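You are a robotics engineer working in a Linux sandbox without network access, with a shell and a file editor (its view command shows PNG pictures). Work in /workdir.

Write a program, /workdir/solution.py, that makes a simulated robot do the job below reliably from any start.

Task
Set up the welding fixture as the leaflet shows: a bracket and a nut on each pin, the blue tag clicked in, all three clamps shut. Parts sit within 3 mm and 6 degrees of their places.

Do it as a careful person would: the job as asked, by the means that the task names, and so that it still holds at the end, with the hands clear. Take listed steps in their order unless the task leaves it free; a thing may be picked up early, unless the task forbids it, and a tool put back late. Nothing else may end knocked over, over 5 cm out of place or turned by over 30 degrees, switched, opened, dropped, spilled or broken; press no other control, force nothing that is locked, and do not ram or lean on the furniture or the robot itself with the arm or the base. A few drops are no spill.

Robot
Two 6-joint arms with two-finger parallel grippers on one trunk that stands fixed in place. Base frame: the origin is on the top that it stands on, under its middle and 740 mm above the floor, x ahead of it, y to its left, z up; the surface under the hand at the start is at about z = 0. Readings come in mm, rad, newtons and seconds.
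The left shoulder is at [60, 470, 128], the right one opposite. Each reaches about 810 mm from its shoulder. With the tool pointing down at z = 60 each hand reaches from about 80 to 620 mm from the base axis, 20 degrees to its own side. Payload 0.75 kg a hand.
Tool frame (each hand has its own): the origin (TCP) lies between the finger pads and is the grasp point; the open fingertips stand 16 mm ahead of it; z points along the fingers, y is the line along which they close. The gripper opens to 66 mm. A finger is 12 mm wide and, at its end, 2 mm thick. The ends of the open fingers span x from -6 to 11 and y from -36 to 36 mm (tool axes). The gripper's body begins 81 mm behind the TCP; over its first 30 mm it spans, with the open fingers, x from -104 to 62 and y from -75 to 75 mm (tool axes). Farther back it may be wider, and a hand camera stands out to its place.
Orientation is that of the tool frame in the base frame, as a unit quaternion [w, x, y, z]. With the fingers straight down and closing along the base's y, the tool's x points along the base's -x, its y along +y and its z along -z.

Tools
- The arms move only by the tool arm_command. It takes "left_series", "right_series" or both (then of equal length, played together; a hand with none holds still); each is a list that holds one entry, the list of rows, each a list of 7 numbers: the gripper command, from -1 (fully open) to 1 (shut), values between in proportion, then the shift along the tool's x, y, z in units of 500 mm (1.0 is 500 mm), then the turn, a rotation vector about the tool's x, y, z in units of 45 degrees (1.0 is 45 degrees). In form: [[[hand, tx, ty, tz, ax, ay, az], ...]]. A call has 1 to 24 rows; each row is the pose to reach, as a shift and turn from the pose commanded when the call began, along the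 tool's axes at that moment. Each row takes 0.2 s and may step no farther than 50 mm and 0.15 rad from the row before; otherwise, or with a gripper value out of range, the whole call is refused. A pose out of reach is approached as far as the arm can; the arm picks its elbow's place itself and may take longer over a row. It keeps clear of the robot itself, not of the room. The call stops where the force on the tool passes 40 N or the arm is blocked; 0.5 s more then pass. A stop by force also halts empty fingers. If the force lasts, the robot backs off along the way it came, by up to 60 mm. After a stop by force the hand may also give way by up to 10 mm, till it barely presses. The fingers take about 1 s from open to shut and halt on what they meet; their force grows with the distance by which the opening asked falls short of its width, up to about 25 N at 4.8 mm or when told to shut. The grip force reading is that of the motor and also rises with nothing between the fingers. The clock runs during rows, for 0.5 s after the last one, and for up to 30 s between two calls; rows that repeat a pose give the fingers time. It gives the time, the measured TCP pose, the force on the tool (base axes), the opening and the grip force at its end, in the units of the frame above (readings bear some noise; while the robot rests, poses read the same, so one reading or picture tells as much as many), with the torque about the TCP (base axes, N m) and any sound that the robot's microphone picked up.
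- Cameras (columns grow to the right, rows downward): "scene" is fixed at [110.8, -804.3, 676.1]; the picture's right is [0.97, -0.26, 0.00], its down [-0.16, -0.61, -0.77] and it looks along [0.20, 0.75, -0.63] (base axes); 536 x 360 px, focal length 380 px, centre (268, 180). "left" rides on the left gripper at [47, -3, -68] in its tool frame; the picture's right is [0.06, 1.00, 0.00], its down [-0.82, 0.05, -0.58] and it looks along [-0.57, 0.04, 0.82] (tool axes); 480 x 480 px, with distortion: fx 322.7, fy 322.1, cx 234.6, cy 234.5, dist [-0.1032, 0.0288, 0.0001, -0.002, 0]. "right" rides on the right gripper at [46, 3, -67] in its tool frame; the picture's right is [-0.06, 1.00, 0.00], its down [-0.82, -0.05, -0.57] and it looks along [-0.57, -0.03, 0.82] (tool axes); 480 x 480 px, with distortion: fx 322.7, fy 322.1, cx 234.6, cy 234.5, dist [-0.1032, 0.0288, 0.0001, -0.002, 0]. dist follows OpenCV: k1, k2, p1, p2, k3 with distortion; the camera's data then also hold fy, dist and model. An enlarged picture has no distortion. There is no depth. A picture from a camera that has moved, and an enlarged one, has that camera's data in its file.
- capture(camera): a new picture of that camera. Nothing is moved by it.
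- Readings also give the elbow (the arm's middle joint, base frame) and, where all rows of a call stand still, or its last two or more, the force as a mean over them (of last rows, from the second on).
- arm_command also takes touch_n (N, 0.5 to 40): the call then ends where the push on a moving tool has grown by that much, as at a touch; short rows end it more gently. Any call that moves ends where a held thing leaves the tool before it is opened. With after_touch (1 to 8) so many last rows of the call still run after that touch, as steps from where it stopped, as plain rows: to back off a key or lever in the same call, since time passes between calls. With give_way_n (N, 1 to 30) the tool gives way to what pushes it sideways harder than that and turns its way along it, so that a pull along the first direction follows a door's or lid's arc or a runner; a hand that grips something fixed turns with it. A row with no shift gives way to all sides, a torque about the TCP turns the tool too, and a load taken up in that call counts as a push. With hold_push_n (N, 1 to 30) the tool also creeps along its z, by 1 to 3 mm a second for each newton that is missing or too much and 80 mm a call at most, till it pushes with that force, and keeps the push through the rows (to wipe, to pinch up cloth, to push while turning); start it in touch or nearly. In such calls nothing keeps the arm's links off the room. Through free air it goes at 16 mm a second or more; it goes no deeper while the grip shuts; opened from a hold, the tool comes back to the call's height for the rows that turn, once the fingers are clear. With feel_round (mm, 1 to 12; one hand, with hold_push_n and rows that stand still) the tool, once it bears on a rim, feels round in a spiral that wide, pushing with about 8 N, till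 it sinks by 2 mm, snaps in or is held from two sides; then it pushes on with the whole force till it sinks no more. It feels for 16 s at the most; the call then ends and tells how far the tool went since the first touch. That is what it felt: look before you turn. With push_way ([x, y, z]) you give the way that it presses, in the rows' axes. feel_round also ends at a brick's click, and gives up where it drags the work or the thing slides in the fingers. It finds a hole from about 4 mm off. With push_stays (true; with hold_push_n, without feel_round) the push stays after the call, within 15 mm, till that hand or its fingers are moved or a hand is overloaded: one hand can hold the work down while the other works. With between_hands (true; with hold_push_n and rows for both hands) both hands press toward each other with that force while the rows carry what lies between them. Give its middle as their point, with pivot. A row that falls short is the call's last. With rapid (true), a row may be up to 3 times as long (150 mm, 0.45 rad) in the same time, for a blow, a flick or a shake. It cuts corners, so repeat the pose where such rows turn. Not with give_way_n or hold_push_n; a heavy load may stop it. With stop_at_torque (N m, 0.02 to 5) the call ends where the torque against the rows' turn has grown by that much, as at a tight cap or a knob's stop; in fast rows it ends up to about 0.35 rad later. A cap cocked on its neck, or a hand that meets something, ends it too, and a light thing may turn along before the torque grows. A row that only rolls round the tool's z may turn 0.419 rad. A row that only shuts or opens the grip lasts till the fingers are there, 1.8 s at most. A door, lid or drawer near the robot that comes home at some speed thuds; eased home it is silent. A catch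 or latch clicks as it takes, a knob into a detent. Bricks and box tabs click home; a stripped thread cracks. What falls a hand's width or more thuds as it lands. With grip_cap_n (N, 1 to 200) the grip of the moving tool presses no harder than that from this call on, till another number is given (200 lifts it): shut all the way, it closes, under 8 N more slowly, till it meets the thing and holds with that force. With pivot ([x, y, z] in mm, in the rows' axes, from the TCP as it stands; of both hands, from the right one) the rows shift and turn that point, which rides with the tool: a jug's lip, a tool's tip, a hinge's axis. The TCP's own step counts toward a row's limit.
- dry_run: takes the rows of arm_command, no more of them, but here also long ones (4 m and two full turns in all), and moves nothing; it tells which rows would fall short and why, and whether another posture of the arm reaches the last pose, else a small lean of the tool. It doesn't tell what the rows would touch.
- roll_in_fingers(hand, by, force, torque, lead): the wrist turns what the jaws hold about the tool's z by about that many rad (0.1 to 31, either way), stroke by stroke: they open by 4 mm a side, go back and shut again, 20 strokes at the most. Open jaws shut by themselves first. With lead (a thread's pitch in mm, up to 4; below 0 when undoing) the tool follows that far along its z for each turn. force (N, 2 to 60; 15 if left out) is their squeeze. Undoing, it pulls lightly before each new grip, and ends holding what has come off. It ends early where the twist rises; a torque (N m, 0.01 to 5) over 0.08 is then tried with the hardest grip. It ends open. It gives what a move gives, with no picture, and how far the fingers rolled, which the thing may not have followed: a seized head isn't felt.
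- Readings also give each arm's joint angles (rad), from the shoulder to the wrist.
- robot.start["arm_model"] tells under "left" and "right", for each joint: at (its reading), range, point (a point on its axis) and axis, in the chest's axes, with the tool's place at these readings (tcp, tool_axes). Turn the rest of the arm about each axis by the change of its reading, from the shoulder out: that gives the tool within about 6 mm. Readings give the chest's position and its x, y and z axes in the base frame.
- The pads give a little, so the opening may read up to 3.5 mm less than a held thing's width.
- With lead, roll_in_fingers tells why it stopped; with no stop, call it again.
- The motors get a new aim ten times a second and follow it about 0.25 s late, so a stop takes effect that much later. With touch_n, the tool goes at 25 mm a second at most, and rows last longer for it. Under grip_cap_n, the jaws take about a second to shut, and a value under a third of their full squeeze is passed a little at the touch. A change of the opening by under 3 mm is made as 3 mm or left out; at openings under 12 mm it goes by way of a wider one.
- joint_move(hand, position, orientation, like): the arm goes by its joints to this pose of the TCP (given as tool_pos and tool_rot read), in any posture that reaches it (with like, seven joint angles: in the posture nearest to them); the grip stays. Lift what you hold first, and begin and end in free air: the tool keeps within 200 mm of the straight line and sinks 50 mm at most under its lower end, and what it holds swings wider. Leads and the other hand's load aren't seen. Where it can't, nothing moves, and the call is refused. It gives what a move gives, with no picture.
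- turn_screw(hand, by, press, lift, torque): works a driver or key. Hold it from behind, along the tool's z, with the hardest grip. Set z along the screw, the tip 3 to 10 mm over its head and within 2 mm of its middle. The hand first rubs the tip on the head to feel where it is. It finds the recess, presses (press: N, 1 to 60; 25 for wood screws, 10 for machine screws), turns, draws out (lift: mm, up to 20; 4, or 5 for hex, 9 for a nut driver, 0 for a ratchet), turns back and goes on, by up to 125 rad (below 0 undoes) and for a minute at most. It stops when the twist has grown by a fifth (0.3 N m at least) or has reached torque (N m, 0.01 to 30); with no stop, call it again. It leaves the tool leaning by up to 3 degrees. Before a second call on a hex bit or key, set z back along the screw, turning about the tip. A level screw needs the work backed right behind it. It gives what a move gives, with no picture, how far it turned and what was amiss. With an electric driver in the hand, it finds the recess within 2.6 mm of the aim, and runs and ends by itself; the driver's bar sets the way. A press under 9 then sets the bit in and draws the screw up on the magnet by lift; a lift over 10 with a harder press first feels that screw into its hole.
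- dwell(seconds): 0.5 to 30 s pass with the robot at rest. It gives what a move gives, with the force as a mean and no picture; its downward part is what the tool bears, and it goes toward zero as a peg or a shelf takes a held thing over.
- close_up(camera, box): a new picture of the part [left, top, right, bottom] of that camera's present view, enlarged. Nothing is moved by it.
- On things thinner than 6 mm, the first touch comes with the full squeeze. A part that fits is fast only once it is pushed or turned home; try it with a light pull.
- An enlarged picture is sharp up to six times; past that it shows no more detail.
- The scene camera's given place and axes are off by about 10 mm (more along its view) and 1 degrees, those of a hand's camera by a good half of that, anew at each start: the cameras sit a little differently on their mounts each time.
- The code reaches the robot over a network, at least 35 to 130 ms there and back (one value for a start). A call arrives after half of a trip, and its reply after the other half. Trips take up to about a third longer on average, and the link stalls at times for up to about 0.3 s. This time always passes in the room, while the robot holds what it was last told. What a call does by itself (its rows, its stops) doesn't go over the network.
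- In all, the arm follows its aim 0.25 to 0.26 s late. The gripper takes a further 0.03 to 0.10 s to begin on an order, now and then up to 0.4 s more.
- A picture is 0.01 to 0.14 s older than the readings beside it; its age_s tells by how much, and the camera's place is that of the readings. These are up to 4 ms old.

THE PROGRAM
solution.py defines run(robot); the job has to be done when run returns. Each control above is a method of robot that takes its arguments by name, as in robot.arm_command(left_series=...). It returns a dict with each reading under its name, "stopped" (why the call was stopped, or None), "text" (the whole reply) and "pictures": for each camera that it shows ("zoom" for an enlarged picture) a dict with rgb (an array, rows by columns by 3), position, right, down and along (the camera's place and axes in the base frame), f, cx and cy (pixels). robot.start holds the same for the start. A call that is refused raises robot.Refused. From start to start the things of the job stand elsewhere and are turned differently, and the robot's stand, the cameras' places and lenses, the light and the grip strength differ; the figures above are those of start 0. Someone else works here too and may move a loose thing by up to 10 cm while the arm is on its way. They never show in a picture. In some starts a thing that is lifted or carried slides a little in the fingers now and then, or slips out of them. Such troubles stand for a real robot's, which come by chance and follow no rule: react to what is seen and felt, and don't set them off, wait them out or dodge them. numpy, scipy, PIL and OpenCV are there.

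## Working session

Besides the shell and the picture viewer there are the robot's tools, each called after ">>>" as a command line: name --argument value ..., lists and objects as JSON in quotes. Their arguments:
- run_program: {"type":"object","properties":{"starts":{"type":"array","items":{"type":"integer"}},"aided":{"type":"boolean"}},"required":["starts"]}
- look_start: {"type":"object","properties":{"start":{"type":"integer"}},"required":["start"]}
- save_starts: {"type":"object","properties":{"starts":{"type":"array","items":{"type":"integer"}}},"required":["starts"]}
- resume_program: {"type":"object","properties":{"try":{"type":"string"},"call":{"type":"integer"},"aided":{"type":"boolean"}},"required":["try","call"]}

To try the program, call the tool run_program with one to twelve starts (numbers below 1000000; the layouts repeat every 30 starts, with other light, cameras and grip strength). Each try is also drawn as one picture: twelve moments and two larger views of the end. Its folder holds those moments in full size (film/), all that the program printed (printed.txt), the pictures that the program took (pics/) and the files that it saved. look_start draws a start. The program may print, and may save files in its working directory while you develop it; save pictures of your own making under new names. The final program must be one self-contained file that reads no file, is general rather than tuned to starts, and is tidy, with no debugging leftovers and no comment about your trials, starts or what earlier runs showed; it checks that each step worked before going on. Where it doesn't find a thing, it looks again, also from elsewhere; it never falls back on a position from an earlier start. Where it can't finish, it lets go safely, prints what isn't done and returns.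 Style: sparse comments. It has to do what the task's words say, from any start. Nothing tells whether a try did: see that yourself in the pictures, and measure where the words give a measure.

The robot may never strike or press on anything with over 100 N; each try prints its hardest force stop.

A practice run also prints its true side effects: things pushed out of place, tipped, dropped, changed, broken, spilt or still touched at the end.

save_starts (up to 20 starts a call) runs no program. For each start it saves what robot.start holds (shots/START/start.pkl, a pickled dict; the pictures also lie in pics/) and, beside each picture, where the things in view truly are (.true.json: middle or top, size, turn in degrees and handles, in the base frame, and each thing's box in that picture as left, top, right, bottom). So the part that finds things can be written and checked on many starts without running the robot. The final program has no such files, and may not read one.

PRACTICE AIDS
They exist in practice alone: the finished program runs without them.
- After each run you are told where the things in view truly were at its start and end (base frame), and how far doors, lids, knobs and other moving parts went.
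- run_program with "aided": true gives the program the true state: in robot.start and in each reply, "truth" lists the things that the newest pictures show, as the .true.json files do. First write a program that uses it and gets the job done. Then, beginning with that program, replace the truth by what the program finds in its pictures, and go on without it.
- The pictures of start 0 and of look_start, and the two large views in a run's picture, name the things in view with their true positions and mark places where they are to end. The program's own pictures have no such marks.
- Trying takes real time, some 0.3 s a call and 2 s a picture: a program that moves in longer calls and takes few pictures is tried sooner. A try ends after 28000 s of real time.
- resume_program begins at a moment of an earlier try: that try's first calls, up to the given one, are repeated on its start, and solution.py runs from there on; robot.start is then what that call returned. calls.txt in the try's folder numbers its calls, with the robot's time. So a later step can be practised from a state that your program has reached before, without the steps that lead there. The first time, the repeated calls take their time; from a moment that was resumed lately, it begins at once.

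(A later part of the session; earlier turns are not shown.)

```bash
cd /workdir; sed -n 740,1196p solution.py
```

```text
def find_plate(views):
    """Rough pose of the plate: a rectangle that is not table, with three red handles behind it."""
    cell = 4
    grid = np.stack(np.meshgrid(np.arange(-100, 750, cell), np.arange(-450, 450, cell), indexing="ij"), -1)
    solid, handles = np.zeros((2, *grid.shape[:2]), np.float32)
    for view in views:
        colours, seen = view.colours, view.open_table([])
        for image, z, total in ((colours["any"] * 2 - 1, TOP, solid), (colours["red"], PIVOT_Z, handles)):
            pixels = view.project(shift(z=z), np.dstack([grid, np.zeros(grid.shape[:2])])).astype(np.float32)
            total += cv2.remap((image * seen).astype(np.float32), pixels, None, cv2.INTER_LINEAR)
    solid, handles = np.clip(solid, -1, 1), cv2.dilate(np.clip(handles, 0, 1), np.ones((5, 5)))
    window = np.stack(np.meshgrid(*[np.arange(-65, 66) * cell] * 2, indexing="ij"), -1)
    found = []
    for yaw in np.radians(np.arange(-40, 41, 2)):
        x, y = np.moveaxis(window @ rz(yaw)[:2, :2], -1, 0)
        out = np.maximum(abs(x - 35) - 120, abs(y) - 160)
        body = np.select([out < -30, out < 0, (out < 25) & (x < 150)], [0.4, 1, -1])
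        grips = (abs(x - PIVOT_X - 50) < 28) & (abs((y + 50) % 100 - 50) < 8) & (abs(y) < 120)
        scores = sum(cv2.filter2D(image, -1, (weight * mask / abs(mask).sum()).astype(np.float32), borderType=0)
                     for image, mask, weight in ((solid, body, 1), (handles, grips, 0.3)))
        found.append((scores.max(), yaw, *grid.reshape(-1, 2)[scores.argmax()]))
    _, yaw, x, y = max(found)
    return shift(x, y) @ rz(yaw)


def find_leaflet(views, others):
    """Pose of the leaflet's wedge behind the plate: light inside its outline and not beyond it."""
    slope = np.array([191, 0, 263]) / 325
    up, across = np.arange(10, 200, 20), np.arange(-200, 201, 20)
    borders = [np.array([a * slope + (0, side * (210 + out), 2) for a in up for side in (-1, 1)]
                        + [(0, y, 2) - out * slope * (1, 1, out < 0) for y in across]) for out in (-5, 5)]
    shifts = np.array(list(itertools.product(np.arange(170, 320, 4), np.arange(-180, 181, 5), [0])))
    lights = [cv2.blur(np.float32((view.colours["white"] * 2 - 1) * view.open_table(others)), (5, 5)) for view in views]
    found = []
    for yaw in np.radians(np.arange(-21, 21.1, 1.5)):
        scores = 0
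        for (view, light), (border, sign) in itertools.product(zip(views, lights), zip(borders, (1, -1))):
            pixels = [view.project(np.eye(4), apply(rz(yaw), border * (1, 1, z)) + shifts[:, None]) for z in (1, 0)]
            scores += sign * np.minimum(*(cv2.remap(light, np.float32(p), None, cv2.INTER_LINEAR) for p in pixels)).sum(1)
        found.append((scores.max(), yaw, *shifts[scores.argmax()]))
    _, yaw, x, y, _ = max(found)
    return shift(x, y) @ rz(yaw)


# ---------------------------------------------------------------- one arm

WIDEST = 66.0
# The soft joints trail their command: by sag and friction per N m of load, and by friction without load.
SAG = np.array([0, 3.0, 1.9, 0, 0, 0]) / 1000
LOAD_FRICTION = np.array([0, 2.0, 1.1, 0, 0, 0]) / 1000
FRICTION = np.array([2.0, 2.5, 2.5, 2.5, 3.5, 3.0]) / 1000
# Calibration: joint offsets, the camera's seat on its mount, the shoulder's place and tilt.
CALIBRATION_SPREAD = np.array([0.1, 0.02, 0.02, 0.04, 0.04, 0.04, 6, 6, 6, 0.01, 0.01, 0.01, 30, 30, 3, 0.012, 0.012])


class Arm:
    """Joint values are the motors' readings; poses are true ones, through the calibration."""

    def __init__(self, robot, side):
        self.robot, self.side = robot, side
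        self.sign = 1 if side == "left" else -1
        self.joint_signs = np.array([-1, 1, 1, -1, 1, -1]) if side == "left" else np.ones(6)
        self.shoulder = shift(60, 470 * self.sign, 128)
        self.heard = []
        self.note(robot.start)
        self.lens = robot.start["pictures"][side]
        self.given_mount = inv(self.shoulder @ forward(self.q)) @ camera_pose(self.lens)
        self.base_frame, self.sightings = np.eye(4), []
        self.set_calibration(0 * CALIBRATION_SPREAD)
        self.opening, self.aim = WIDEST, self.q
        self.lean, self.bias = np.zeros(6), np.zeros(6)
        self.command = self.shoulder @ forward(self.q)
        self.load, self.berth = None, None
        self.synced = False

    def note(self, reply):
        self.reply, self.width = reply, reply[self.side + "_gripper_width"]
        self.force = np.array(reply.get(self.side + "_mean force", reply[self.side + "_wrist_force"]))
        self.heard += [line for line in reply["text"].splitlines() if line.startswith("heard")]
        q = np.delete(reply[self.side + "_joint angles"], 2) * self.joint_signs
        pose = forward(q)
        pose[:3, 3] = reply[self.side + "_tool_pos"] - self.shoulder[:3, 3]
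        finer = inverse(pose)
        self.q = finer if finer is not None and abs(finer - q).max() < 0.01 else q

    def set_calibration(self, values):
        self.calibration, self.offsets = values, values[:6]
        self.mount = from_vector(values[6:12]) @ self.given_mount
        self.root = shift(*values[12:15]) @ self.base_frame @ self.shoulder @ rx(values[15]) @ ry(values[16])

    def calibrate(self):
        """Fits the calibration to all sightings of the plate; returns how many agree with it."""
        def misses(values):
            self.set_calibration(values)
            return np.array([weight @ to_vector(camera @ inv(self.tool_at(q) @ self.mount))
                             for q, camera, weight in self.sightings])

        values = self.calibration
        for turn in range(8):
            miss = misses(values)
            slopes = np.stack([(misses(values + step) - miss) / 1e-4 for step in np.eye(len(values)) * 1e-4], -1)
            squares = (miss ** 2).sum(1)
            weights = 1 / (1 + squares / max(15, 2 * np.median(squares))) ** 2 if turn > 2 else np.ones(len(miss))
            normal = np.einsum("nij,n,nik->jk", slopes, weights, slopes) + np.diag(CALIBRATION_SPREAD ** -2)
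            values = values - np.linalg.solve(
                normal, np.einsum("nij,n,ni->j", slopes, weights, miss) + values / CALIBRATION_SPREAD ** 2)
        return int(((misses(values) ** 2).sum(1) < 30).sum())

    def sight_plate(self, view, fit):
        scatter = np.linalg.inv(fit.information + 1e-6 * np.eye(6)) * 0.3 + np.diag([0.25] * 3 + [0.001] * 3) ** 2
        self.sightings.append((view.q, inv(fit.pose) @ view.camera, np.linalg.cholesky(np.linalg.inv(scatter)).T))

    def tool_at(self, q):
        return self.root @ forward(q + self.offsets)

    @property
    def tool(self):
        return self.tool_at(self.q)

    def solve(self, pose, slack=0.0):
        q = inverse(inv(self.root) @ pose)
        if q is None:
            return None
        q -= self.offsets
        return q if ((q > LOWEST - slack) & (q < HIGHEST + slack / 3)).all() else None

    def settle(self):
        for _ in range(4):
            before = self.tool
            self.note(self.robot.dwell(seconds=0.5))
            if norm((self.tool - before)[:3, 3]) < 0.6:
                break

    def look(self, points=None, margin=0.0):
        """A picture, enlarged to the points and a margin round them if they are given."""
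        self.settle()
        if points is not None:
            local = apply(inv(self.tool @ self.mount), points)
            depth, lens = np.maximum(local[:, 2:], 20), self.lens
            flat = np.clip(np.r_[(local[:, :2] - margin) / depth, (local[:, :2] + margin) / depth], -0.9, 0.9)
            flat *= 1 + lens["dist"][0] * (flat ** 2).sum(1, keepdims=True)
            size = len(lens["rgb"])
            pixels = np.clip(flat * lens["f"] + (lens["cx"], lens["cy"]), 0, size)
            side = max(size // 5, int(np.ptp(pixels, axis=0).max()))
            if side < 0.8 * size:
                left, top = np.clip((pixels.min(0) + pixels.max(0) - side) / 2, 0, size - side).astype(int).tolist()
                reply = self.robot.close_up(camera=self.side, box=[left, top, left + side, top + side])
                return View(reply["pictures"]["zoom"], self)
        return View(self.robot.capture(camera=self.side)["pictures"][self.side], self)

    def sync(self):
        """Makes the commanded pose known again after a stop; the hand must be in free air."""
        if not self.synced:
            x, y, z, w = Rotation.from_matrix(self.command[:3, :3]).as_quat()
            self.note(self.robot.joint_move(hand=self.side, position=self.command[:3, 3].tolist(),
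                                            orientation=[w, x, y, z], like=self.reply[self.side + "_joint angles"]))
            self.synced = True

    def commands(self, path):
        for q in path:
            self.lean = np.clip(self.lean + (q - self.aim) / 0.002, -1, 1)
            self.aim = q
            load = weight_torques(q)
            yield self.shoulder @ forward(q + self.bias - SAG * load + self.lean * (FRICTION + LOAD_FRICTION * abs(load)))

    def series(self, poses):
        moves = [to_vector(inv(self.command) @ pose) / np.repeat([500, math.pi / 4], 3) for pose in poses]
        return {self.side + "_series": [[[1 - 2 * self.opening / WIDEST, *move.tolist()] for move in moves]]}

    def allows(self, path):
        """Whether the robot's own guard lets the hand go this way close to the arm's foot, with some to spare."""
        poses = [forward(q) for q in [*np.linspace(self.aim, path[0], 5)[1:-1], *path]]
        poses = [self.shoulder @ shift(*-4 * pose[:2, 3] / norm(pose[:2, 3]), -3) @ pose for pose in poses]
        short = re.search(r"fall short: row ([\d, ]+)", self.robot.dry_run(**self.series(poses))["text"])
        return not short or int(short[1].split(",")[-1]) <= 3

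    def send(self, poses, **options):
        """Plays commanded poses as rows; returns why the arm stopped, if it did."""
        steps, last = [], self.command
        for pose in poses:
            move = to_vector(inv(last) @ pose)
            count = max(1, math.ceil(max(norm(move[:3]) / 48, norm(move[3:]) / 0.145)))
            steps += [last @ from_vector(move * (i + 1) / count) for i in range(count)]
            last = pose
        while steps:
            chunk, steps = steps[:24], steps[24:]
            self.note(self.robot.arm_command(**self.series(chunk), **options))
            self.command = chunk[-1]
            stop = self.reply["stopped"] or ("hand out of reach" in self.reply["text"] and "a pose is out of reach")
            if stop:
                self.command, self.aim, self.synced = self.shoulder @ forward(self.q), self.q, False
                return stop
        return None

    def follow(self, path, hold=2, **options):
        return self.send(list(self.commands(list(path) + [path[-1]] * hold)), **options)

    def line(self, goals, step):
        """Joint values along straight lines from the present aim through the goals."""
        path = []
        for start, goal in zip([self.tool_at(self.aim), *goals], goals):
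            move = to_vector(inv(start) @ goal)
            count = max(1, math.ceil(max(norm(move[:3]) / step, norm(move[3:]) / 0.06)))
            path += [self.solve(start @ from_vector(move * (i + 1) / count), slack=0.12) for i in range(count)]
        if any(q is None for q in path):
            raise Failed("a pose is out of reach")
        return path

    def slide(self, *goals, step=8.0, hold=2, **options):
        stop = self.follow(self.line(goals, step), hold, **options)
        if stop:
            raise Failed(stop)

    def learn(self, gain=1.0):
        """Takes what the arm falls short of its aim into the next commands."""
        self.bias = np.clip(self.bias + gain * (self.aim - self.q), -0.03, 0.03)

    def land(self, near, goal, tolerance):
        """Comes to the goal from a pose near it, again while it ends too far off; tells whether it got there."""
        for attempt in range(5):
            if attempt:
                self.learn(0.5)
            self.slide(near, *[near] * bool(attempt), goal, step=4, hold=3)
            miss, back = (self.tool - goal)[:3, 3], (near - goal)[:3, 3]
            if norm(miss) < tolerance * min(1 + attempt / 2.5, 2.2):
                return True
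            if miss @ back / norm(back) > 6:
                break
        return False

    def grip(self, opening):
        self.opening = float(np.clip(opening, 0, WIDEST))
        self.send([self.command] * 2)

    def body(self, q, opening):
        """Points on the hand and the forearm, and the room that each needs."""
        frames = links(q + self.offsets)
        hand = np.concatenate([BODY_CLOUD] + [cloud + (0, side * opening / 2, 0) for side, cloud in FINGER_CLOUDS.items()])
        forearm = apply(self.root @ frames[1], np.outer(np.linspace(0, FOREARM, 11), (1, 0, 0)))
        return (np.r_[apply(self.tool_at(q), hand), forearm],
                np.r_[np.clip((8 - hand[:, 2]) / 20, 0, 4), np.full(len(forearm), 40)])

    def gaps(self, q, opening, things):
        """Spare room between the arm and the table, its own upper arm, the guarded zone round its foot and each thing."""
        points, needed = self.body(q, opening)
        elbow = apply(self.root @ links(q + self.offsets)[0], ELBOW) - self.root[:3, 3]
        hand = points[:-11] - self.root[:3, 3]
        own = norm(hand - np.clip(hand @ elbow / UPPER_ARM ** 2, 0, 1)[:, None] * elbow).min() - 55
        zone = Thing(ARM_ZONE, shift(*self.root[:2, 3]))
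        return np.r_[(points[:, 2] - needed).min(), own, gaps([zone] + things, points, needed)]


# ---------------------------------------------------------------- the work cell

def reach_cost(q):
    """Grows as the arm nears its full stretch or a joint's end."""
    return (np.clip(1 - np.minimum(q - LOWEST, HIGHEST - q) / 0.3, 0, 1) ** 2).sum()


class Cell:
    """Both arms, what stands around them, and the ways between."""

    def __init__(self, robot):
        self.arms = [Arm(robot, "right"), Arm(robot, "left")]
        self.plate, self.leaflet = Thing(PLATE, np.eye(4)), Thing(LEAFLET, shift(PIVOT_X + 115))
        self.levers = [Thing(LEVER, shift(PIVOT_X, y, PIVOT_Z)) for y in STATIONS]
        self.mast, *self.walls = (Thing(shape, np.eye(4)) for shape in (MAST, *WALLS))
        self.feet = [Thing(ARM_FOOT, np.eye(4)) for _ in self.arms]
        self.fixed, self.loose = [], []
        self.active, self.setbacks, self.blocked = None, 0, 0
        self.chance = np.random.default_rng(0)

    def things(self, *without):
        held = [arm.load.part for arm in self.arms if arm.load]
        return [thing for thing in self.fixed + self.loose if thing not in without and thing not in held]

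    def room(self, arm, q, things):
        least = arm.gaps(q, max(arm.opening, arm.width), things).min()
        if arm.load:
            points = apply(arm.tool_at(q) @ arm.load.seat, arm.load.part.kind.cloud)
            least = min(least, points[:, 2].min(), *gaps(things, points))
        return least

    def sweep(self, arm, corners):
        """Joint values, one for each row, along straight legs in joint space."""
        dense = np.concatenate([np.linspace(a, b, 13)[1:] for a, b in zip(corners, corners[1:])])
        dense = np.r_[[corners[0]], dense]
        poses = [forward(q) for q in dense]
        moves = np.array([to_vector(inv(a) @ b) for a, b in zip(poses, poses[1:])])
        stride = 22 if arm.load else 32
        along = np.r_[0, np.cumsum(np.maximum(norm(moves[:, :3]) / stride, norm(moves[:, 3:]) / 0.125) + 1e-6)]
        steps = np.full(math.ceil(along[-1]) + 2, 1.0)
        steps[[0, -2, -1]] = 0.5, 0.6, 0.3
        at = np.cumsum(steps) / steps.sum() * along[-1]
        return np.array([np.interp(at, along, column) for column in dense.T]).T

    def route(self, arm, goal):
        """A free way to the goal: straight if it can be, else up and over, else by a detour."""
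        things, start = self.things() + [Thing(CLUTTER, np.eye(4))], arm.aim
        ends = [(arm.tool_at(q)[:3, 3], self.room(arm, q, things)) for q in (start, goal)]

        def free(corners, wanted):
            path = self.sweep(arm, corners)
            path = np.r_[path, (path + np.r_[corners[:1], path[:-1]]) / 2]
            for q in self.chance.permutation(path):
                at = arm.tool_at(q)[:3, 3]
                if self.room(arm, q, things) < min([wanted] + [room - 2 + norm(at - end) / 8 for end, room in ends]):
                    return False
            return True

        def raised(q, height, inward):
            pose = arm.tool_at(q)
            pose[2, 3] = max(pose[2, 3], height)
            toward = arm.root[:2, 3] - pose[:2, 3]
            found = (arm.solve(shift(*toward / norm(toward) * back) @ pose) for back in range(inward, inward + 200, 20))
            return next((q for q in found if q is not None), q)

        ways = [(height, 0) for height in (0, 110, 140, 180, 220, 260)] + list(itertools.product((130, 200), (50, 100, 160)))
        for way in ways[3 * self.blocked:]:
            corners = [start, raised(start, *way), raised(goal, *way), goal]
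            if free(corners, 18):
                return self.sweep(arm, corners)
        return self.sweep(arm, self.detour(arm, start, goal, free))

    def detour(self, arm, start, goal, free):
        """Grows trees of free joint values from both ends until they meet."""
        trees, weights = [[[start]], [[goal]]], np.array([1, 1, 0.7, 0.5, 0.5, 0.25])
        for turn in range(1200):
            own, other, wanted = trees[turn % 2], trees[1 - turn % 2], 15 if turn < 400 else 8
            origin = own[self.chance.integers(len(own))][-1]
            aim = np.clip(origin + self.chance.normal(size=6) * self.chance.uniform(0.02, 0.3) / weights, LOWEST, HIGHEST)
            branch = min(own, key=lambda branch: norm((branch[-1] - aim) * weights))
            if arm.tool_at(aim)[2, 3] < 360 and arm.tool_at(aim)[2, 2] < -0.4 and free([branch[-1], aim], wanted):
                own.append(branch + [aim])
                nearest = min(other, key=lambda branch: norm((branch[-1] - aim) * weights))
                if free([aim, nearest[-1]], wanted):
                    corners = (own[-1] + nearest[::-1])[::-1 if turn % 2 else 1]
                    for i in range(len(corners) - 2, 0, -1):
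                        if free([corners[i - 1], corners[i + 1]], wanted):
                            del corners[i]
                    return corners
        raise Failed("no free way")

    def travel(self, arm, goal):
        if self.active not in (None, arm):
            self.park(self.active)
        self.active = arm
        path = self.route(arm, goal)
        arm.bias *= 0.5
        stop = arm.follow(path)
        self.blocked = self.blocked + 1 if stop else 0
        if stop:
            arm.follow(path[norm(path - arm.q).argmin()::-1][:5])
            raise Failed(stop)
        arm.sync()

    def park(self, arm):
        self.travel(arm, inverse(shift(210, -20 * arm.sign, 150) @ pointing_down()))
        self.active = None

    def viewpoint(self, arm, point, distance, turn, roll=0.0):
        """Joint values from which the camera has the point a little above the middle of its picture."""
        pose = turn @ rx(roll)
        pose[:3, 3] = point - apply(pose, arm.mount[:3, 3] + distance * np.array([-0.42, 0, 0.91]))
        return arm.solve(pose)

    def look_at(self, arm, point, distance, side=None, without=()):
        """Takes a picture of the point from as steep a free place as the arm reaches, if wanted from one side."""
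        things, options = self.things(*without), []
        avoided = self.things() + [Thing(MAST_ZONE, self.mast.pose)]
        for yaw, pitch in itertools.product(np.arange(24) * math.pi / 12, (-0.45, -0.3, -0.15, 0, 0.15, 0.3)):
            q = self.viewpoint(arm, point, distance, pointing_down(yaw, pitch))
            if q is not None:
                cost = 4 * (pitch + 0.45) ** 2 + reach_cost(q) + 0.1 * abs(q - arm.aim).max()
                if side is not None:
                    cost = 4 * pitch ** 2 + reach_cost(q) - math.cos(yaw - side)
                options.append((cost, q))
        for _, q in sorted(options, key=lambda option: option[0]):
            eye = (arm.tool_at(q) @ arm.mount)[:3, 3]
            if (self.room(arm, q, avoided) >= 15 and arm.gaps(q, WIDEST, avoided).min() >= 15
                    and not any(thing.hides([point], eye)[0] for thing in things)):
                self.travel(arm, q)
                if not arm.load and arm.opening < WIDEST:
                    arm.grip(WIDEST)
                return arm.look()
        return None

    def find_fixture(self):
        """Finds the plate, and by looking at it calibrates both arms."""
        for arm in self.arms[::-1]:
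            arm.sync()
            self.park(arm)
        self.fixed = []
        for arm in self.arms:
            arm.base_frame, arm.sightings = np.eye(4), []
            arm.set_calibration(0 * CALIBRATION_SPREAD)
        views, pitch = [], (-0.1, 0.2, 0.05)[self.setbacks % 3]
        for arm in self.arms:
            for x, y, yaw in ((250, 200, 0.5), (240, 130, 1.1)):
                self.travel(arm, arm.solve(shift(x, y * arm.sign, 300) @ pointing_down(-yaw * arm.sign, pitch)))
                views.append(arm.look())
        base = inv(find_plate(views))
        for arm in self.arms:
            arm.base_frame = base
            arm.set_calibration(arm.calibration)
        self.fixed = [self.plate, self.leaflet, self.mast, *self.walls, *self.feet, *self.levers,
                      *(Thing(CLAMP_FOOT, shift(PIVOT_X, y)) for y in STATIONS)]
        self.place_stand()
        if not all(self.calibrate(arm) for arm in self.arms[::-1]):
            raise Failed("the fixture was not found")

    def place_stand(self):
        """Puts the arms' feet, the mast and the walls where the calibration has the shoulders."""
        for foot, arm in zip(self.feet, self.arms):
            foot.pose = shift(*arm.root[:2, 3])
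        right, left = (foot.pose[:2, 3] for foot in self.feet)
        for thing in self.mast, *self.walls:
            thing.pose = shift(*(left + right) / 2) @ rz(math.atan2(*(left - right)[::-1]) - math.pi / 2) @ shift(-60)

    def calibrate(self, arm):
        agreed, seen_from = 0, []
        for _ in range(24):
            options = []
            for _ in range(2000):
                x, y, distance, yaw, pitch, roll = self.chance.uniform(
                    (-30, -100, 170, -math.pi, -0.45, -0.25), (50, 100, 330, math.pi, 0.4, 0.25))
                if agreed < 2:
                    x, y, distance, pitch = 20, y / 3, distance / 4 + 260, pitch / 2
                q = self.viewpoint(arm, np.array([x, y, TOP]), distance, pointing_down(yaw, pitch), roll)
                if q is not None and arm.tool_at(q)[2, 3] > (200 if agreed < 2 else 120) and reach_cost(q) < 0.5:
                    options.append(q)
                if len(options) == 25:
                    break
            options.sort(key=lambda q: -min([norm((q - p) * (2, 2, 1.5, 1.5, 1.5, 0.6)) for p in seen_from] or [0]))
            q = next((q for q in options if self.room(arm, q, self.things()) >= ROOMY
                      and self.room(arm, q, [Thing(t.shape, shift(z=30) @ t.pose) for t in self.fixed]) >= ROOMY), None)
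            if q is None:
                continue
            seen_from.append(q)
            self.travel(arm, q)
            view, others = arm.look(), self.things(self.plate)
            pose = view.scan(PLATE, np.eye(4), others, *((48, 0.12) if agreed < 3 else (16, 0.04)), shift(*PLATE.centre))
            fit = view.fit(PLATE, pose, others, [40] * 3 + [0.2] * 3, reach=8)
            if fit.count > 80 and fit.share > 0.7:
                arm.sight_plate(view, fit)
                agreed = arm.calibrate()
            if agreed >= 11:
                break
        self.place_stand()
        return agreed >= 7


# ---------------------------------------------------------------- finding the parts

COUNTS = {"tag": 1, "electrode": 3, "pin": 3, "block": 3, "bracket": 3, "nut": 3, "holder": 1}
```

```bash
cd /workdir; sed -n 1196,1494p solution.py
```

```text
COUNTS = {"tag": 1, "electrode": 3, "pin": 3, "block": 3, "bracket": 3, "nut": 3, "holder": 1}


class Lost(Failed):
    def __init__(self, part):
        super().__init__(f"the {part.kind.name} is not where it was")
        self.part = part


class Bench(Cell):
    """The cell with the loose parts on its table."""

    def __init__(self, robot):
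        super().__init__(robot)
        # What the holder should have, as long as that has not been seen.
        self.slots = [(KINDS[name], shift(x, y, z) @ rz(math.pi / 2))
                      for name, x, z in (("pin", 18, PIN_SEAT), ("nut", -18, HOLDER_TOP)) for y in HOLDER_ROW]
        self.last_seen, self.mirages = None, []

    def parts(self, name):
        return [thing for thing in self.loose if thing.kind.name == name]

    def missing(self):
        known = [thing.kind for thing in self.loose] + [kind for kind, _ in self.slots]
        return [KINDS[name] for name, count in COUNTS.items() if known.count(KINDS[name]) < count]

    def forget(self, thing):
        self.last_seen = thing.pose[:3, 3] * (1, 1, 0)
        self.slots += [(part.kind, inv(thing.pose) @ part.pose) for part in thing.stock]
        self.loose = [other for other in self.loose if other is not thing and other not in thing.stock]
        for other in self.loose:
            other.stock = [part for part in other.stock if part is not thing]

    def view_of(self, point, distance, side=None, without=()):
        for arm in sorted(self.arms, key=lambda arm: norm(arm.root[:2, 3] - point[:2]) - 100 * (arm is self.active)):
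            view = self.look_at(arm, np.array(point, float), distance, side, without)
            if view:
                return view
        return None

    def survey(self):
        """Looks over the table with each arm and finds the leaflet; returns the views."""
        views = [self.look_at(arm, np.array([230, 140 * arm.sign, 30.0]), 340, without=[self.leaflet])
                 or self.look_at(arm, np.array([150, 200 * arm.sign, 80.0]), 300, without=[self.leaflet])
                 for arm in sorted(self.arms, key=lambda arm: arm is not self.active)]
        views = [view for view in views if view]
        self.leaflet.pose = find_leaflet(views, self.things(self.leaflet))
        return views

    def notice(self, view):
        """Takes in the missing things that the view shows; returns the places of doubtful ones."""
        doubtful, fallen = [], self.last_seen is not None
        for score, kind, pose in sorted(view.detect(self.missing(), self.things(), fallen), key=lambda entry: -entry[0]):
            thing = Thing(kind.shape, pose, kind)
            fit = view.locate(thing, self.things(), 8) if score > 0.55 else Fit(pose)
            if fallen and 0.3 < fit.share < 0.5:
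                other = view.reconsider(Thing(kind.shape, fit.pose, kind), self.things())
                fit = other if other.share > 0.65 else fit
            centre = apply(fit.pose, kind.shape.centre)
            if (any(other.gap([centre]) < 5 for other in self.things()) or kind not in self.missing()
                    or sum(mirage.kind is kind and mirage.gap([centre]) < 5 for mirage in self.mirages) > 1):
                continue
            if fit.share > 0.45 and score + fit.share > 1.25:
                thing.pose = fit.pose
                self.loose.append(thing)
            elif score > 0.45 or kind.colour in ("blue", "copper"):
                doubtful.append(centre)
        return doubtful

    def ledges(self):
        """What a falling part may land on above the table, and at what height."""
        return ([(self.plate, TOP)] + [(bracket, bracket.pose[2, 3] + 2) for bracket in self.parts("bracket")]
                + [(holder, level) for holder in self.parts("holder") for level in (HOLDER_TOP, PIN_SEAT)])

    def stray(self, view):
        """A spot on a ledge where the view shows the telling colour of a missing part, if there is one."""
        for kind in (kind for kind in self.missing() if kind.colour in ("blue", "copper")):
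            mask = np.uint8(view.colours[kind.colour])
            for part in self.parts(kind.name):
                mask[cv2.dilate(view.outline(kind.shape, part.pose, len(mask)), np.ones((9, 9))) > 0] = 0
            for pixel in cv2.connectedComponentsWithStats(cv2.erode(mask, np.ones((5, 5))))[3][1:]:
                for under, level in self.ledges():
                    spot = view.on_level([pixel], level + kind.width / 2)[0] * (1, 1, 0)
                    if under.gap([spot + (0, 0, level - 1)]) < 5:
                        return spot
        return None

    def look_on_top(self, near, side):
        """Looks for fallen parts on the ledges, where most do not stand out by their colour."""
        spots = [(near + (x, y, level - 1), under)
                 for x, y in itertools.product((0, -45, 45), repeat=2) for under, level in self.ledges()]
        spots = [(spot, under) for spot, under in spots if under.gap([spot]) < 10]
        if not spots or not self.view_of(near + (0, 0, 65), 170, side):
            return
        for kind, (spot, under) in itertools.product(self.missing(), spots):
            if kind in self.missing() and kind.grasps:
                view = self.active.look([spot + (0, 0, 15)], kind.shape.radius + 30)
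                fit = view.recognise(kind, spot, spot[2] + 1, self.things(), 26)
                if 0.3 < fit.share < 0.7:
                    fit = view.leaning(Thing(kind.shape, fit.pose), self.things())
                part, centre = Thing(kind.shape, fit.pose, kind), apply(fit.pose, kind.shape.centre)
                if (fit.count > 55 and view.shows(kind, fit, self.things(), 0.7) and under.gap([(*centre[:2], spot[2])]) < 3
                        and gaps(self.things(under), centre[None]).min() > 4):
                    self.loose.append(part)
                    if under.shape is HOLDER:
                        self.shelve(part, under)

    def shelve(self, part, holder):
        part.depth = 0 if part.lying else HOLDER_TOP + 6 - part.pose[2, 3]
        holder.stock.append(part)

    def search(self, near=None, views=()):
        """Looks at the least known part of the table, again and again, until nothing is missing."""
        spots = np.array(list(itertools.product(range(-45, 700, 30), range(-720, 631, 30), [1.0])))
        spots = spots[[all(thing.gap([point]) > 0 for thing in self.fixed) for point in apply(self.mast.pose, spots)]]
        grid, likely = apply(self.mast.pose, spots), np.exp(-(norm((spots - (310, -30, 1)) / (340, 560, 1)) ** 4))
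        between = norm(grid[:, None] - grid)
        wanted = likely if near is None else 0.02 * likely + np.exp(-(norm(grid - near) / 120) ** 2)
        doubts, views, stray = np.ones(len(grid)), list(views), None
        for turn in range(45 if near is None else 16):
            if near is not None and turn % 5 == 2 and self.missing():
                self.look_on_top(near if stray is None else stray, self.chance.uniform(-math.pi, math.pi))
                stray = None
            if not self.missing():
                return
            if not views:
                hand = self.active.tool[:3, 3] if self.active else np.zeros(3)
                gain = (between < 150) @ wanted / (1 + norm(grid - hand) / 700)
                weights = wanted * (between[gain.argmax()] < 150)
                target = weights @ grid / weights.sum() + (0, 0, TOP + 2)
                wanted *= 1 - 0.7 * np.exp(-(norm(grid - target) / 110) ** 2)
                side = self.chance.uniform(-math.pi, math.pi) if turn > 12 else None
                views = [self.view_of(target, 330 if turn % 4 < 3 else 270, side)]
            view = views.pop()
            if view is None:
                continue
            doubtful = self.notice(view)
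            stray = self.stray(view) if stray is None else stray
            seen = view.in_sight(grid, self.things()) & (norm(grid - view.eye) < 1.45 * view.eye[2])
            u, v = view.project(np.eye(4), grid[seen]).astype(int).T
            strange = np.uint8((view.colours["any"] | view.colours["blue"]) & view.open_table(self.things()))
            strange = cv2.dilate(cv2.erode(strange, np.ones((7, 7))), np.ones((45, 45)))
            wanted[seen] *= np.where(strange[v, u], 0.6, 0.02)
            wanted[[any(thing.gap([point]) < 8 for thing in self.loose) for point in grid]] = 0
            for point in doubtful:
                nearest = norm(grid - point).argmin()
                wanted[nearest] += 12 * doubts[nearest] * likely[nearest]
                doubts[between[nearest] < 70] *= 0.1
        self.mirages.clear()
        raise Failed("not found: " + ", ".join(kind.name for kind in self.missing()))

    def stock(self, holder):
        """Finds which row of the holder has the pins and which the nuts."""
        for side in (None, math.pi / 2, -math.pi / 2, 0):
            view = self.view_of(holder.pose[:3, 3] + (0, 0, 30), 230, side)
            if view is None:
                continue
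            holder.pose = view.locate(holder, self.things(holder), 8).pose
            guesses = []
            for turn in (0, math.pi):
                stock = [Thing(kind.shape, holder.pose @ rz(turn) @ slot, kind) for kind, slot in self.slots]
                guesses.append((np.mean([view.locate(part, self.things(), 2).share for part in stock]), stock))
            (worse, _), (better, stock) = sorted(guesses, key=lambda guess: guess[0])
            if better > worse + 0.15:
                for part in stock:
                    self.shelve(part, holder)
                self.loose, self.slots = self.loose + stock, []
                return
        raise Lost(holder)


# ---------------------------------------------------------------- choosing arm and grasp

UP = np.array([0, 0, 1.0])
FAN = [point for radius in (0.25, 0.6, 1.2) for point in ring(radius, 1, sides=8)[:-1]]
SIDESTEPS = [point for radius in (20, 36, 54) for point in ring(radius, 3 + radius / 8, sides=12)[:-1]]
RELAY_COST = 1.2


class Berth:
    """A part's pose, the grasp on it, and the way out from there: by the step lead, then on along way, length in all."""

    def __init__(self, arm, pose, grasp, spare, lead, way):
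        self.arm, self.pose, self.grasp, self.opening = arm, pose, grasp, min(grasp.width + spare, WIDEST)
        self.bend, self.lead, self.way = norm(lead), lead / norm(lead), way / norm(way)
        self.length, self.cost = 0.0, 0.0

    def tool(self, out=0.0, aside=(0, 0)):
        offset = self.lead * min(out, self.bend) + self.way * max(0, out - self.bend) + (*aside, 0)
        return shift(*offset) @ self.pose @ self.grasp.pose

    @property
    def reached(self):
        """Where the held part is, counted from its pose."""
        return (self.arm.tool @ inv(self.grasp.pose) - self.pose)[:3, 3]

    def centre_on(self, guide):
        if guide:
            self.pose = shift(*(guide.pose - self.pose)[:2, 3]) @ self.pose

    def leave(self):
        out = self.reached @ self.lead
        ahead = [self.tool(self.bend, (self.reached - out * self.lead)[:2])] if out < self.bend - 1 else []
        self.arm.slide(*ahead, self.tool(self.length), hold=1)
        self.arm.berth = None


class Site:
    """Where a part of some kind is taken or left, or the bare hand works, and the ways to reach in there.

    The fingers open by spare beyond the part; a thorough site tries more turns and more ways out.
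    """

    def __init__(self, things, pose, depth, spare, kind=None, thorough=False):
        self.kind, self.pose, self.depth, self.spare, self.thorough = kind, pose, depth, spare, thorough
        self.things = [thing for thing in things
                       if norm(apply(thing.pose, thing.shape.centre) - pose[:3, 3]) < thing.shape.radius + 520]
        self.rises = [depth + 7] if depth else [3, 28]
        self.grace = np.maximum(3, 3 - gaps(self.things, apply(pose, kind.cloud))) if kind else None
        step = (kind.period or math.pi / (36 if thorough else 12)) if kind else 2 * math.pi
        flips = kind.flips if kind and pose[2, 2] < 0.9 else [np.eye(4)]
        self.spins = [pose @ flip @ rz(angle) for flip in flips for angle in np.arange(0, 6.28, step)]
        self.reached, self.checked = {}, {}

    def reachable(self, arm, grasp):
        """Cost and pose of each turn of the part that the arm reaches with the grasp."""
        if (arm, grasp) not in self.reached:
            found, lying = [], self.kind and self.pose[2, 2] < 0.9
            for pose in self.spins:
                tool = pose @ grasp.pose
                q = None if lying and abs(tool[2, 1]) > 0.1 else arm.solve(tool)
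                if q is not None:
                    lean = math.acos(min(1, -tool[2, 2]))
                    found.append((2 * lean ** 2 + reach_cost(q) + 0.03 * abs(q[3]) + 0.01 * abs(q[5]) + grasp.cost, pose))
            self.reached[arm, grasp] = sorted(found, key=lambda entry: entry[0])
        return self.reached[arm, grasp]

    def berth(self, arm, grasp):
        if (arm, grasp) not in self.checked:
            best = None
            for cost, pose in self.reachable(arm, grasp):
                back = -(pose @ grasp.pose)[:3, 2]
                leads = np.outer(self.rises, UP)
                ways = [(leads[0], UP), *itertools.product(leads, (back, back + (-0.5, 0, 0), back * (3, 3, 1)))]
                if self.thorough:
                    ways += [(leads[0], way) for way in FAN] + [(lead, back) for lead in SIDESTEPS]
                for extra, (lead, way) in enumerate(ways):
                    least = cost + 0.03 * min(extra, 7)
                    if best and least >= best.cost:
                        break
                    berth = Berth(arm, pose, grasp, self.spare, lead, way)
                    berth.cost = least + self.clear(berth)
                    if berth.cost < (best.cost if best else math.inf):
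                        best = berth
                    if not extra and berth.length < self.rises[0]:
                        break
            self.checked[arm, grasp] = best
        return self.checked[arm, grasp]

    def clear(self, berth, least=0.5):
        """Follows the way out until the hand is well clear, which sets its length; returns what its tightness costs."""
        arm, bend, path, tightest, guarded = berth.arm, berth.bend, [], ROOMY, ROOMY
        own = [Thing(self.kind.shape, berth.pose)] if self.kind else []
        for out in [*np.linspace(0, bend, 2 + int(bend / 12)), *np.arange(bend + 11, bend + 135, 11)]:
            q = arm.solve(berth.tool(out))
            if q is None:
                break
            table, upper_arm, zone, *rooms = arm.gaps(q, berth.opening, self.things + own)
            if own:
                rooms[-1] = 3 * rooms[-1] + 2
            if own and out > self.rises[0]:
                rooms.extend(gaps(self.things, apply(berth.tool(out) @ inv(berth.grasp.pose), self.kind.cloud)) + self.grace)
            room = min(3 * table, upper_arm, zone + 8, *rooms)
            if room < least:
                break
            path.append(q)
            berth.length, tightest, guarded = out, min(tightest, room), min(guarded, zone)
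            if out >= max(45, bend + 15) and min(room, zone) > 13:
                if guarded > 16 or arm.allows(path[::-1]):
                    squeeze = (1.8 if self.thorough else 0.6) * max(0, 1 - tightest / 6) ** 2
                    return squeeze + max(0, 16 - guarded) / 40 + reach_cost(q) / 2
                berth.length = 0
                break
        return math.inf


def best_transfer(arms, choice, sites, limit=math.inf):
    """The cheapest berths, one at each site, with one arm and one grasp of the choice, and their cost."""
    options = [(sum(site.reachable(arm, grasp)[0][0] for site in sites), arm, grasp)
               for arm, grasp in itertools.product(arms, choice) if all(site.reachable(arm, grasp) for site in sites)]
    best = None
    for least, arm, grasp in sorted(options, key=lambda option: option[0]):
        if least < limit and all(site.berth(arm, grasp) for site in sites):
            berths = [site.berth(arm, grasp) for site in sites]
            if sum(berth.cost for berth in berths) < limit:
                limit, best = sum(berth.cost for berth in berths), berths
    return limit, best
```

```bash
cd /workdir/runs/064_start1005; grep -n "joint_move" calls.txt; n=$(grep "joint_move" calls.txt | tail -1 | cut -d' ' -f1); sed -n "$((n-25)),$((n+6))p" calls.txt; ls pics | grep png | sort -n | awk -F_ -v n=$n '$1>n-10 && $1<n+90' | tr '\n' ' '
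```

```text
1:1 0.9 s joint_move
3:3 4.0 s joint_move
682:682 753.6 s joint_move
657 748.5 s dry_run
658 748.6 s dry_run
659 748.7 s dry_run
660 748.7 s dry_run
661 748.8 s dry_run
662 748.9 s dry_run
663 748.9 s dry_run
664 749.0 s dry_run
665 749.0 s dry_run
666 749.1 s dry_run
667 749.2 s dry_run
668 749.2 s dry_run
669 749.3 s dry_run
670 749.3 s dry_run
671 749.4 s dry_run
672 749.5 s dry_run
673 749.5 s dry_run
674 749.6 s dry_run
675 749.6 s dry_run
676 749.7 s dry_run
677 749.7 s dry_run
678 749.8 s dry_run
679 749.8 s dry_run
680 749.9 s dry_run
681 752.9 s arm_command
682 753.6 s joint_move
683 754.7 s dwell
684 754.7 s close_up
685 758.7 s arm_command
686 759.7 s dwell
687 759.8 s close_up
688 762.9 s arm_command
676_zoom.png 679_zoom.png 733_zoom.png 736_zoom.png 743_left.png 751_zoom.png 755_right.png 758_right.png 766_right.png 771_right.png 
```

```bash
cd /workdir/src; ls; grep -n "Refused" *.py; tail -50 h_job.py; grep -n "def travel" -A20 *.py
```

```text
a_geometry.py
b_shapes.py
c_vision.py
d_arm.py
e_cell.py
f_search.py
g_plan.py
h_job.py
h_job.py:567:            except (Failed, arm.robot.Refused) as error:
h_job.py:578:    except (Failed, robot.Refused) as error:
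            if self.last_seen is not None:
                self.look_in_place()
            self.search(self.last_seen)
        elif self.slots:
            self.stock(self.parts("holder")[0])
        else:
            self.undone()[0][1]()

    def work(self):
        trouble = None
        for _ in range(150):
            try:
                if trouble:
                    self.recover(trouble)
                trouble = None
                self.trace("step")  #D
                if self.reviewed and not self.undone():
                    return
                self.next_step()
            except Failed as error:
                print("trouble:", error)
                trouble = error
                if self.setbacks > 7:
                    raise

    def withdraw(self):
        """Sets down what is still held and takes the hand out of the way."""
        arm = self.active
        for step in (self.free_hand, self.set_down, self.park) if arm else ():
            try:
                step(arm)
            except (Failed, arm.robot.Refused) as error:
                print("trouble:", error)

    def trace(self, *args): pass  #D


def run(robot):
    cv2.setNumThreads(1)
    job = Job(robot)
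    try:
        job.work()
    except (Failed, robot.Refused) as error:
        print("Giving up:", error)
        job.withdraw()
    left = collections.Counter(what for what, _ in job.undone())
    if left:
        print("Not done: " + ", ".join(f"{count} x {what}" for what, count in left.items()))
    else:
        print("The fixture is set up.")
e_cell.py:92:    def travel(self, arm, goal):
e_cell.py-93-        if self.active not in (None, arm):
e_cell.py-94-            self.park(self.active)
e_cell.py-95-        self.active = arm
e_cell.py-96-        path = self.route(arm, goal)
e_cell.py-97-        arm.bias *= 0.5
e_cell.py-98-        stop = arm.follow(path)
e_cell.py-99-        self.blocked = self.blocked + 1 if stop else 0
e_cell.py-100-        if stop:
e_cell.py-101-            arm.follow(path[norm(path - arm.q).argmin()::-1][:5])
e_cell.py-102-            raise Failed(stop)
e_cell.py-103-        arm.sync()
e_cell.py-104-
e_cell.py-105-    def park(self, arm):
e_cell.py-106-        self.travel(arm, inverse(shift(210, -20 * arm.sign, 150) @ pointing_down()))
e_cell.py-107-        self.active = None
e_cell.py-108-
e_cell.py-109-    def viewpoint(self, arm, point, distance, turn, roll=0.0):
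e_cell.py-110-        """Joint values from which the camera has the point a little above the middle of its picture."""
e_cell.py-111-        pose = turn @ rx(roll)
e_cell.py-112-        pose[:3, 3] = point - apply(pose, arm.mount[:3, 3] + distance * np.array([-0.42, 0, 0.91]))
```

```bash
cd /workdir/runs/064_start1005; grep -v dry_run calls.txt | awk '$1>585 && $1<686'; ls film; python3 - <<'E'
import cv2,numpy as np,glob
ps=[p for p in sorted(glob.glob('pics/*.png'),key=lambda p:int(p.split('/')[1].split('_')[0])) if 660<int(p.split('/')[1].split('_')[0])<745]
print(ps)
t=[]
for p in ps[-8:]:
    im=cv2.resize(cv2.imread(p),(360,360)); cv2.putText(im,p[5:],(5,20),0,0.6,(0,255,255),2); t.append(im)
while len(t)%4:t.append(t[0]*0)
cv2.imwrite('/tmp/s.png',np.vstack([np.hstack(t[i:i+4]) for i in range(0,len(t),4)]))
E
```

```text
624 729.7 s arm_command
625 735.1 s arm_command
626 736.1 s dwell
627 736.2 s close_up
628 739.3 s arm_command
629 740.4 s dwell
630 740.4 s close_up
631 742.6 s arm_command
632 743.7 s dwell
633 744.6 s arm_command
634 747.2 s arm_command
681 752.9 s arm_command
682 753.6 s joint_move
683 754.7 s dwell
684 754.7 s close_up
685 758.7 s arm_command
00_0s.png
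01_43s.png
02_76s.png
03_128s.png
04_185s.png
05_289s.png
06_403s.png
07_557s.png
08_730s.png
09_898s.png
10_1049s.png
11_1206s.png
['pics/676_zoom.png', 'pics/679_zoom.png', 'pics/733_zoom.png', 'pics/736_zoom.png', 'pics/743_left.png']
```

View /tmp/s.png

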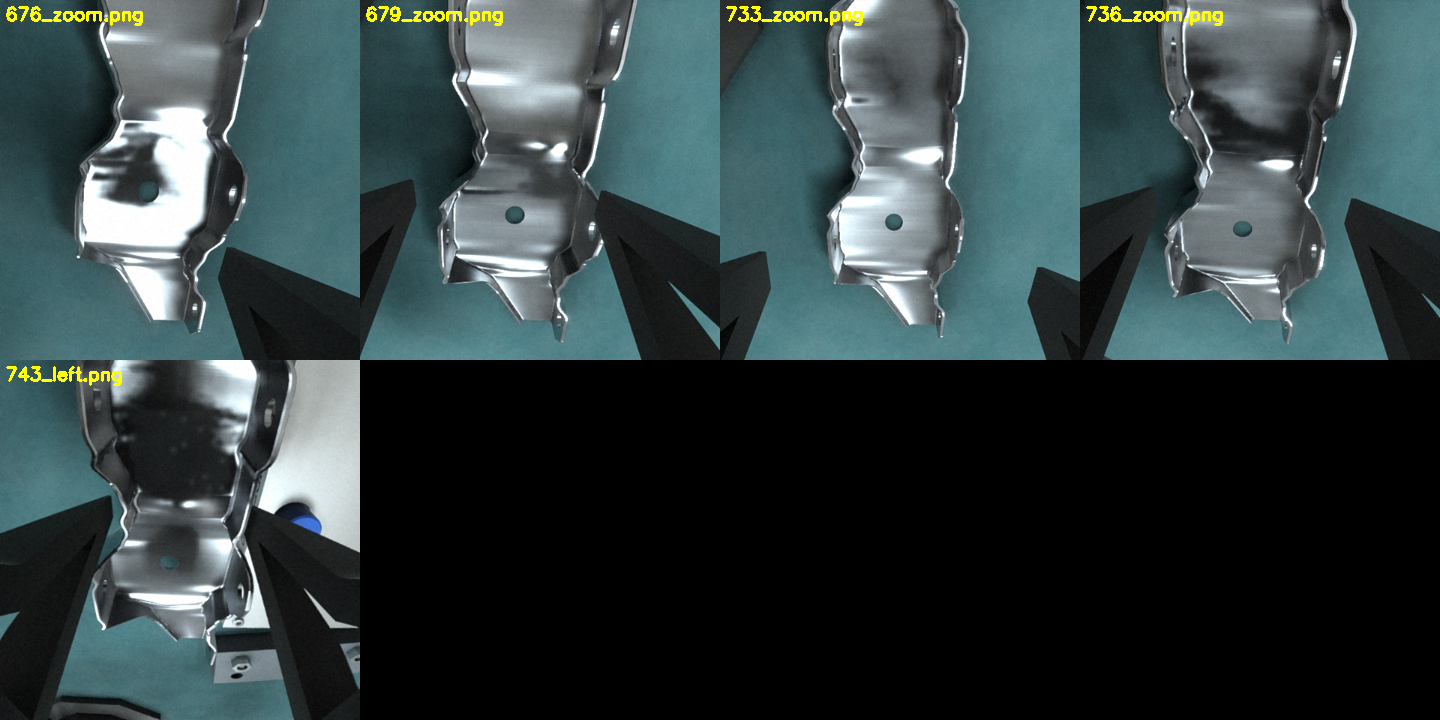

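```bash
cd /workdir; cp solution.py /workdir/final_064.py; cp -r src src_bak_1730; cat > solution.py <<'E'
def run(robot):
    print(robot.start["text"])
E
```

```text
(no output)
```

>>> resume_program --try "064_start1005" --call 631

```text
start 1005: the program ran to its end; ended at 743 s after 0 calls; force stops 1, the hardest at 52 N; side effects: fix bracket0 is still touched; picture: runs/065_start1005/film.png
truly, at the start (base frame, mm): copper electrode middle [137.0, -191.0, 15.0], turned 147.0 degrees; black locating pin middle [243.0, -247.0, 31.0], turned -83.0 degrees; white rest block middle [223.0, -422.0, 21.0], turned -1.0 degrees; bracket blank middle [90.0, 280.0, 17.0], turned -139.0 degrees; copper electrode middle [435.0, -251.0, 15.0], turned 12.0 degrees; black locating pin middle [302.0, -240.0, 31.0], turned -83.0 degrees; white rest block middle [585.0, -334.0, 21.0], turned -2.0 degrees; bracket blank middle [327.0, 290.0, 17.0], turned -88.0 degrees; weld nut middle [298.0, -204.0, 24.0], turned -83.0 degrees; copper electrode middle [165.0, -359.0, 15.0], turned 32.0 degrees; black locating pin middle [362.0, -232.0, 31.0], turned -83.0 degrees; white rest block middle [376.0, -360.0, 21.0], turned -69.0 degrees; bracket blank middle [480.0, 365.0, 17.0], turned -173.0 degrees; weld nut middle [358.0, -197.0, 24.0], turned -83.0 degrees; pin and nut holder middle [300.0, -222.0, 13.0], turned -83.0 degrees; right red clamp middle [454.0, -100.0, 79.0], turned to 90.0 degrees (shut 0.0, open 90.0)
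truly, at the end (base frame, mm): copper electrode middle [295.0, 101.0, 23.0], turned 103.0 degrees; white rest block middle [370.0, -101.0, 29.0], turned -90.0 degrees; bracket blank middle [97.0, 272.0, 30.0], turned -139.0 degrees; weld nut middle [238.0, -211.0, 24.0], turned -83.0 degrees; copper electrode middle [295.0, 1.0, 23.0], turned 57.0 degrees; white rest block middle [370.0, 101.0, 29.0], turned 90.0 degrees; bracket blank middle [327.0, 290.0, 17.0], turned -88.0 degrees; weld nut middle [297.0, -204.0, 24.0], turned -83.0 degrees; copper electrode middle [294.0, -100.0, 23.0], turned 17.0 degrees; white rest block middle [370.0, 1.0, 29.0], turned -90.0 degrees; bracket blank middle [480.0, 365.0, 17.0], turned -173.0 degrees; weld nut middle [357.0, -197.0, 24.0], turned -83.0 degrees; blue data tag middle [233.0, -50.0, 21.0], turned -125.0 degrees; pin and nut holder middle [299.0, -222.0, 13.0], turned -83.0 degrees; left red clamp middle [454.0, 100.0, 79.0], turned to 90.0 degrees (shut 0.0, open 90.0); right red clamp middle [454.0, -100.0, 79.0], turned to 90.0 degrees (shut 0.0, open 90.0)
truly, parts that move: right red clamp turns from 0 (shut) to 90 (open) degrees: 90 at the start, 90 to 90 on the way, 90 at the end; left red clamp turns from 0 (shut) to 90 (open) degrees: 90 at the start, 90 to 90 on the way, 90 at the end; middle red clamp turns from 0 (shut) to 90 (open) degrees: 90 at the start, 90 to 90 on the way, 90 at the end
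time: 742.6
left_tool_pos: [98.7, 283.7, 47.7]
left_tool_rot: [-0.016, 0.923, 0.379, 0.055]
left_wrist_force: [-2.2, 2.5, 8.9]
left_ft_torque: [-0.38, -0.19, -0.03]
left_gripper_width: 66.0
left_gripper_force: 0.5
left_joint angles: [1.468, -0.307, 0.0, 2.546, -0.117, 0.967, -0.826]
left_elbow: [56.9, 503.9, 431.9]
right_tool_pos: [270.9, -449.4, 275.4]
right_tool_rot: [-0.007, 0.003, 1.0, -0.001]
right_wrist_force: [0.2, -1.3, -0.5]
right_ft_torque: [0.03, 0.01, 0.03]
right_gripper_width: 44.2
right_gripper_force: 0.1
right_joint angles: [0.099, -0.464, 0.0, 1.861, 0.0, 1.759, 0.103]
right_elbow: [-20.7, -477.9, 423.0]
left joints allow a turn about the tool's z of: [2.094, -3.84]
chest position: [-0.0, 0.1, 127.8]
chest axes: [[1.0, 0.0, 0.0001], [0.0, 1.0, 0.0001], [-0.0001, -0.0001, 1.0]]
stops so far: 1, the hardest at 52 N
stopped in row 6 (left hand): the force on the tool passed its limit at 52 N (the readings are from after the stop); the commanded pose is now the measured one
```

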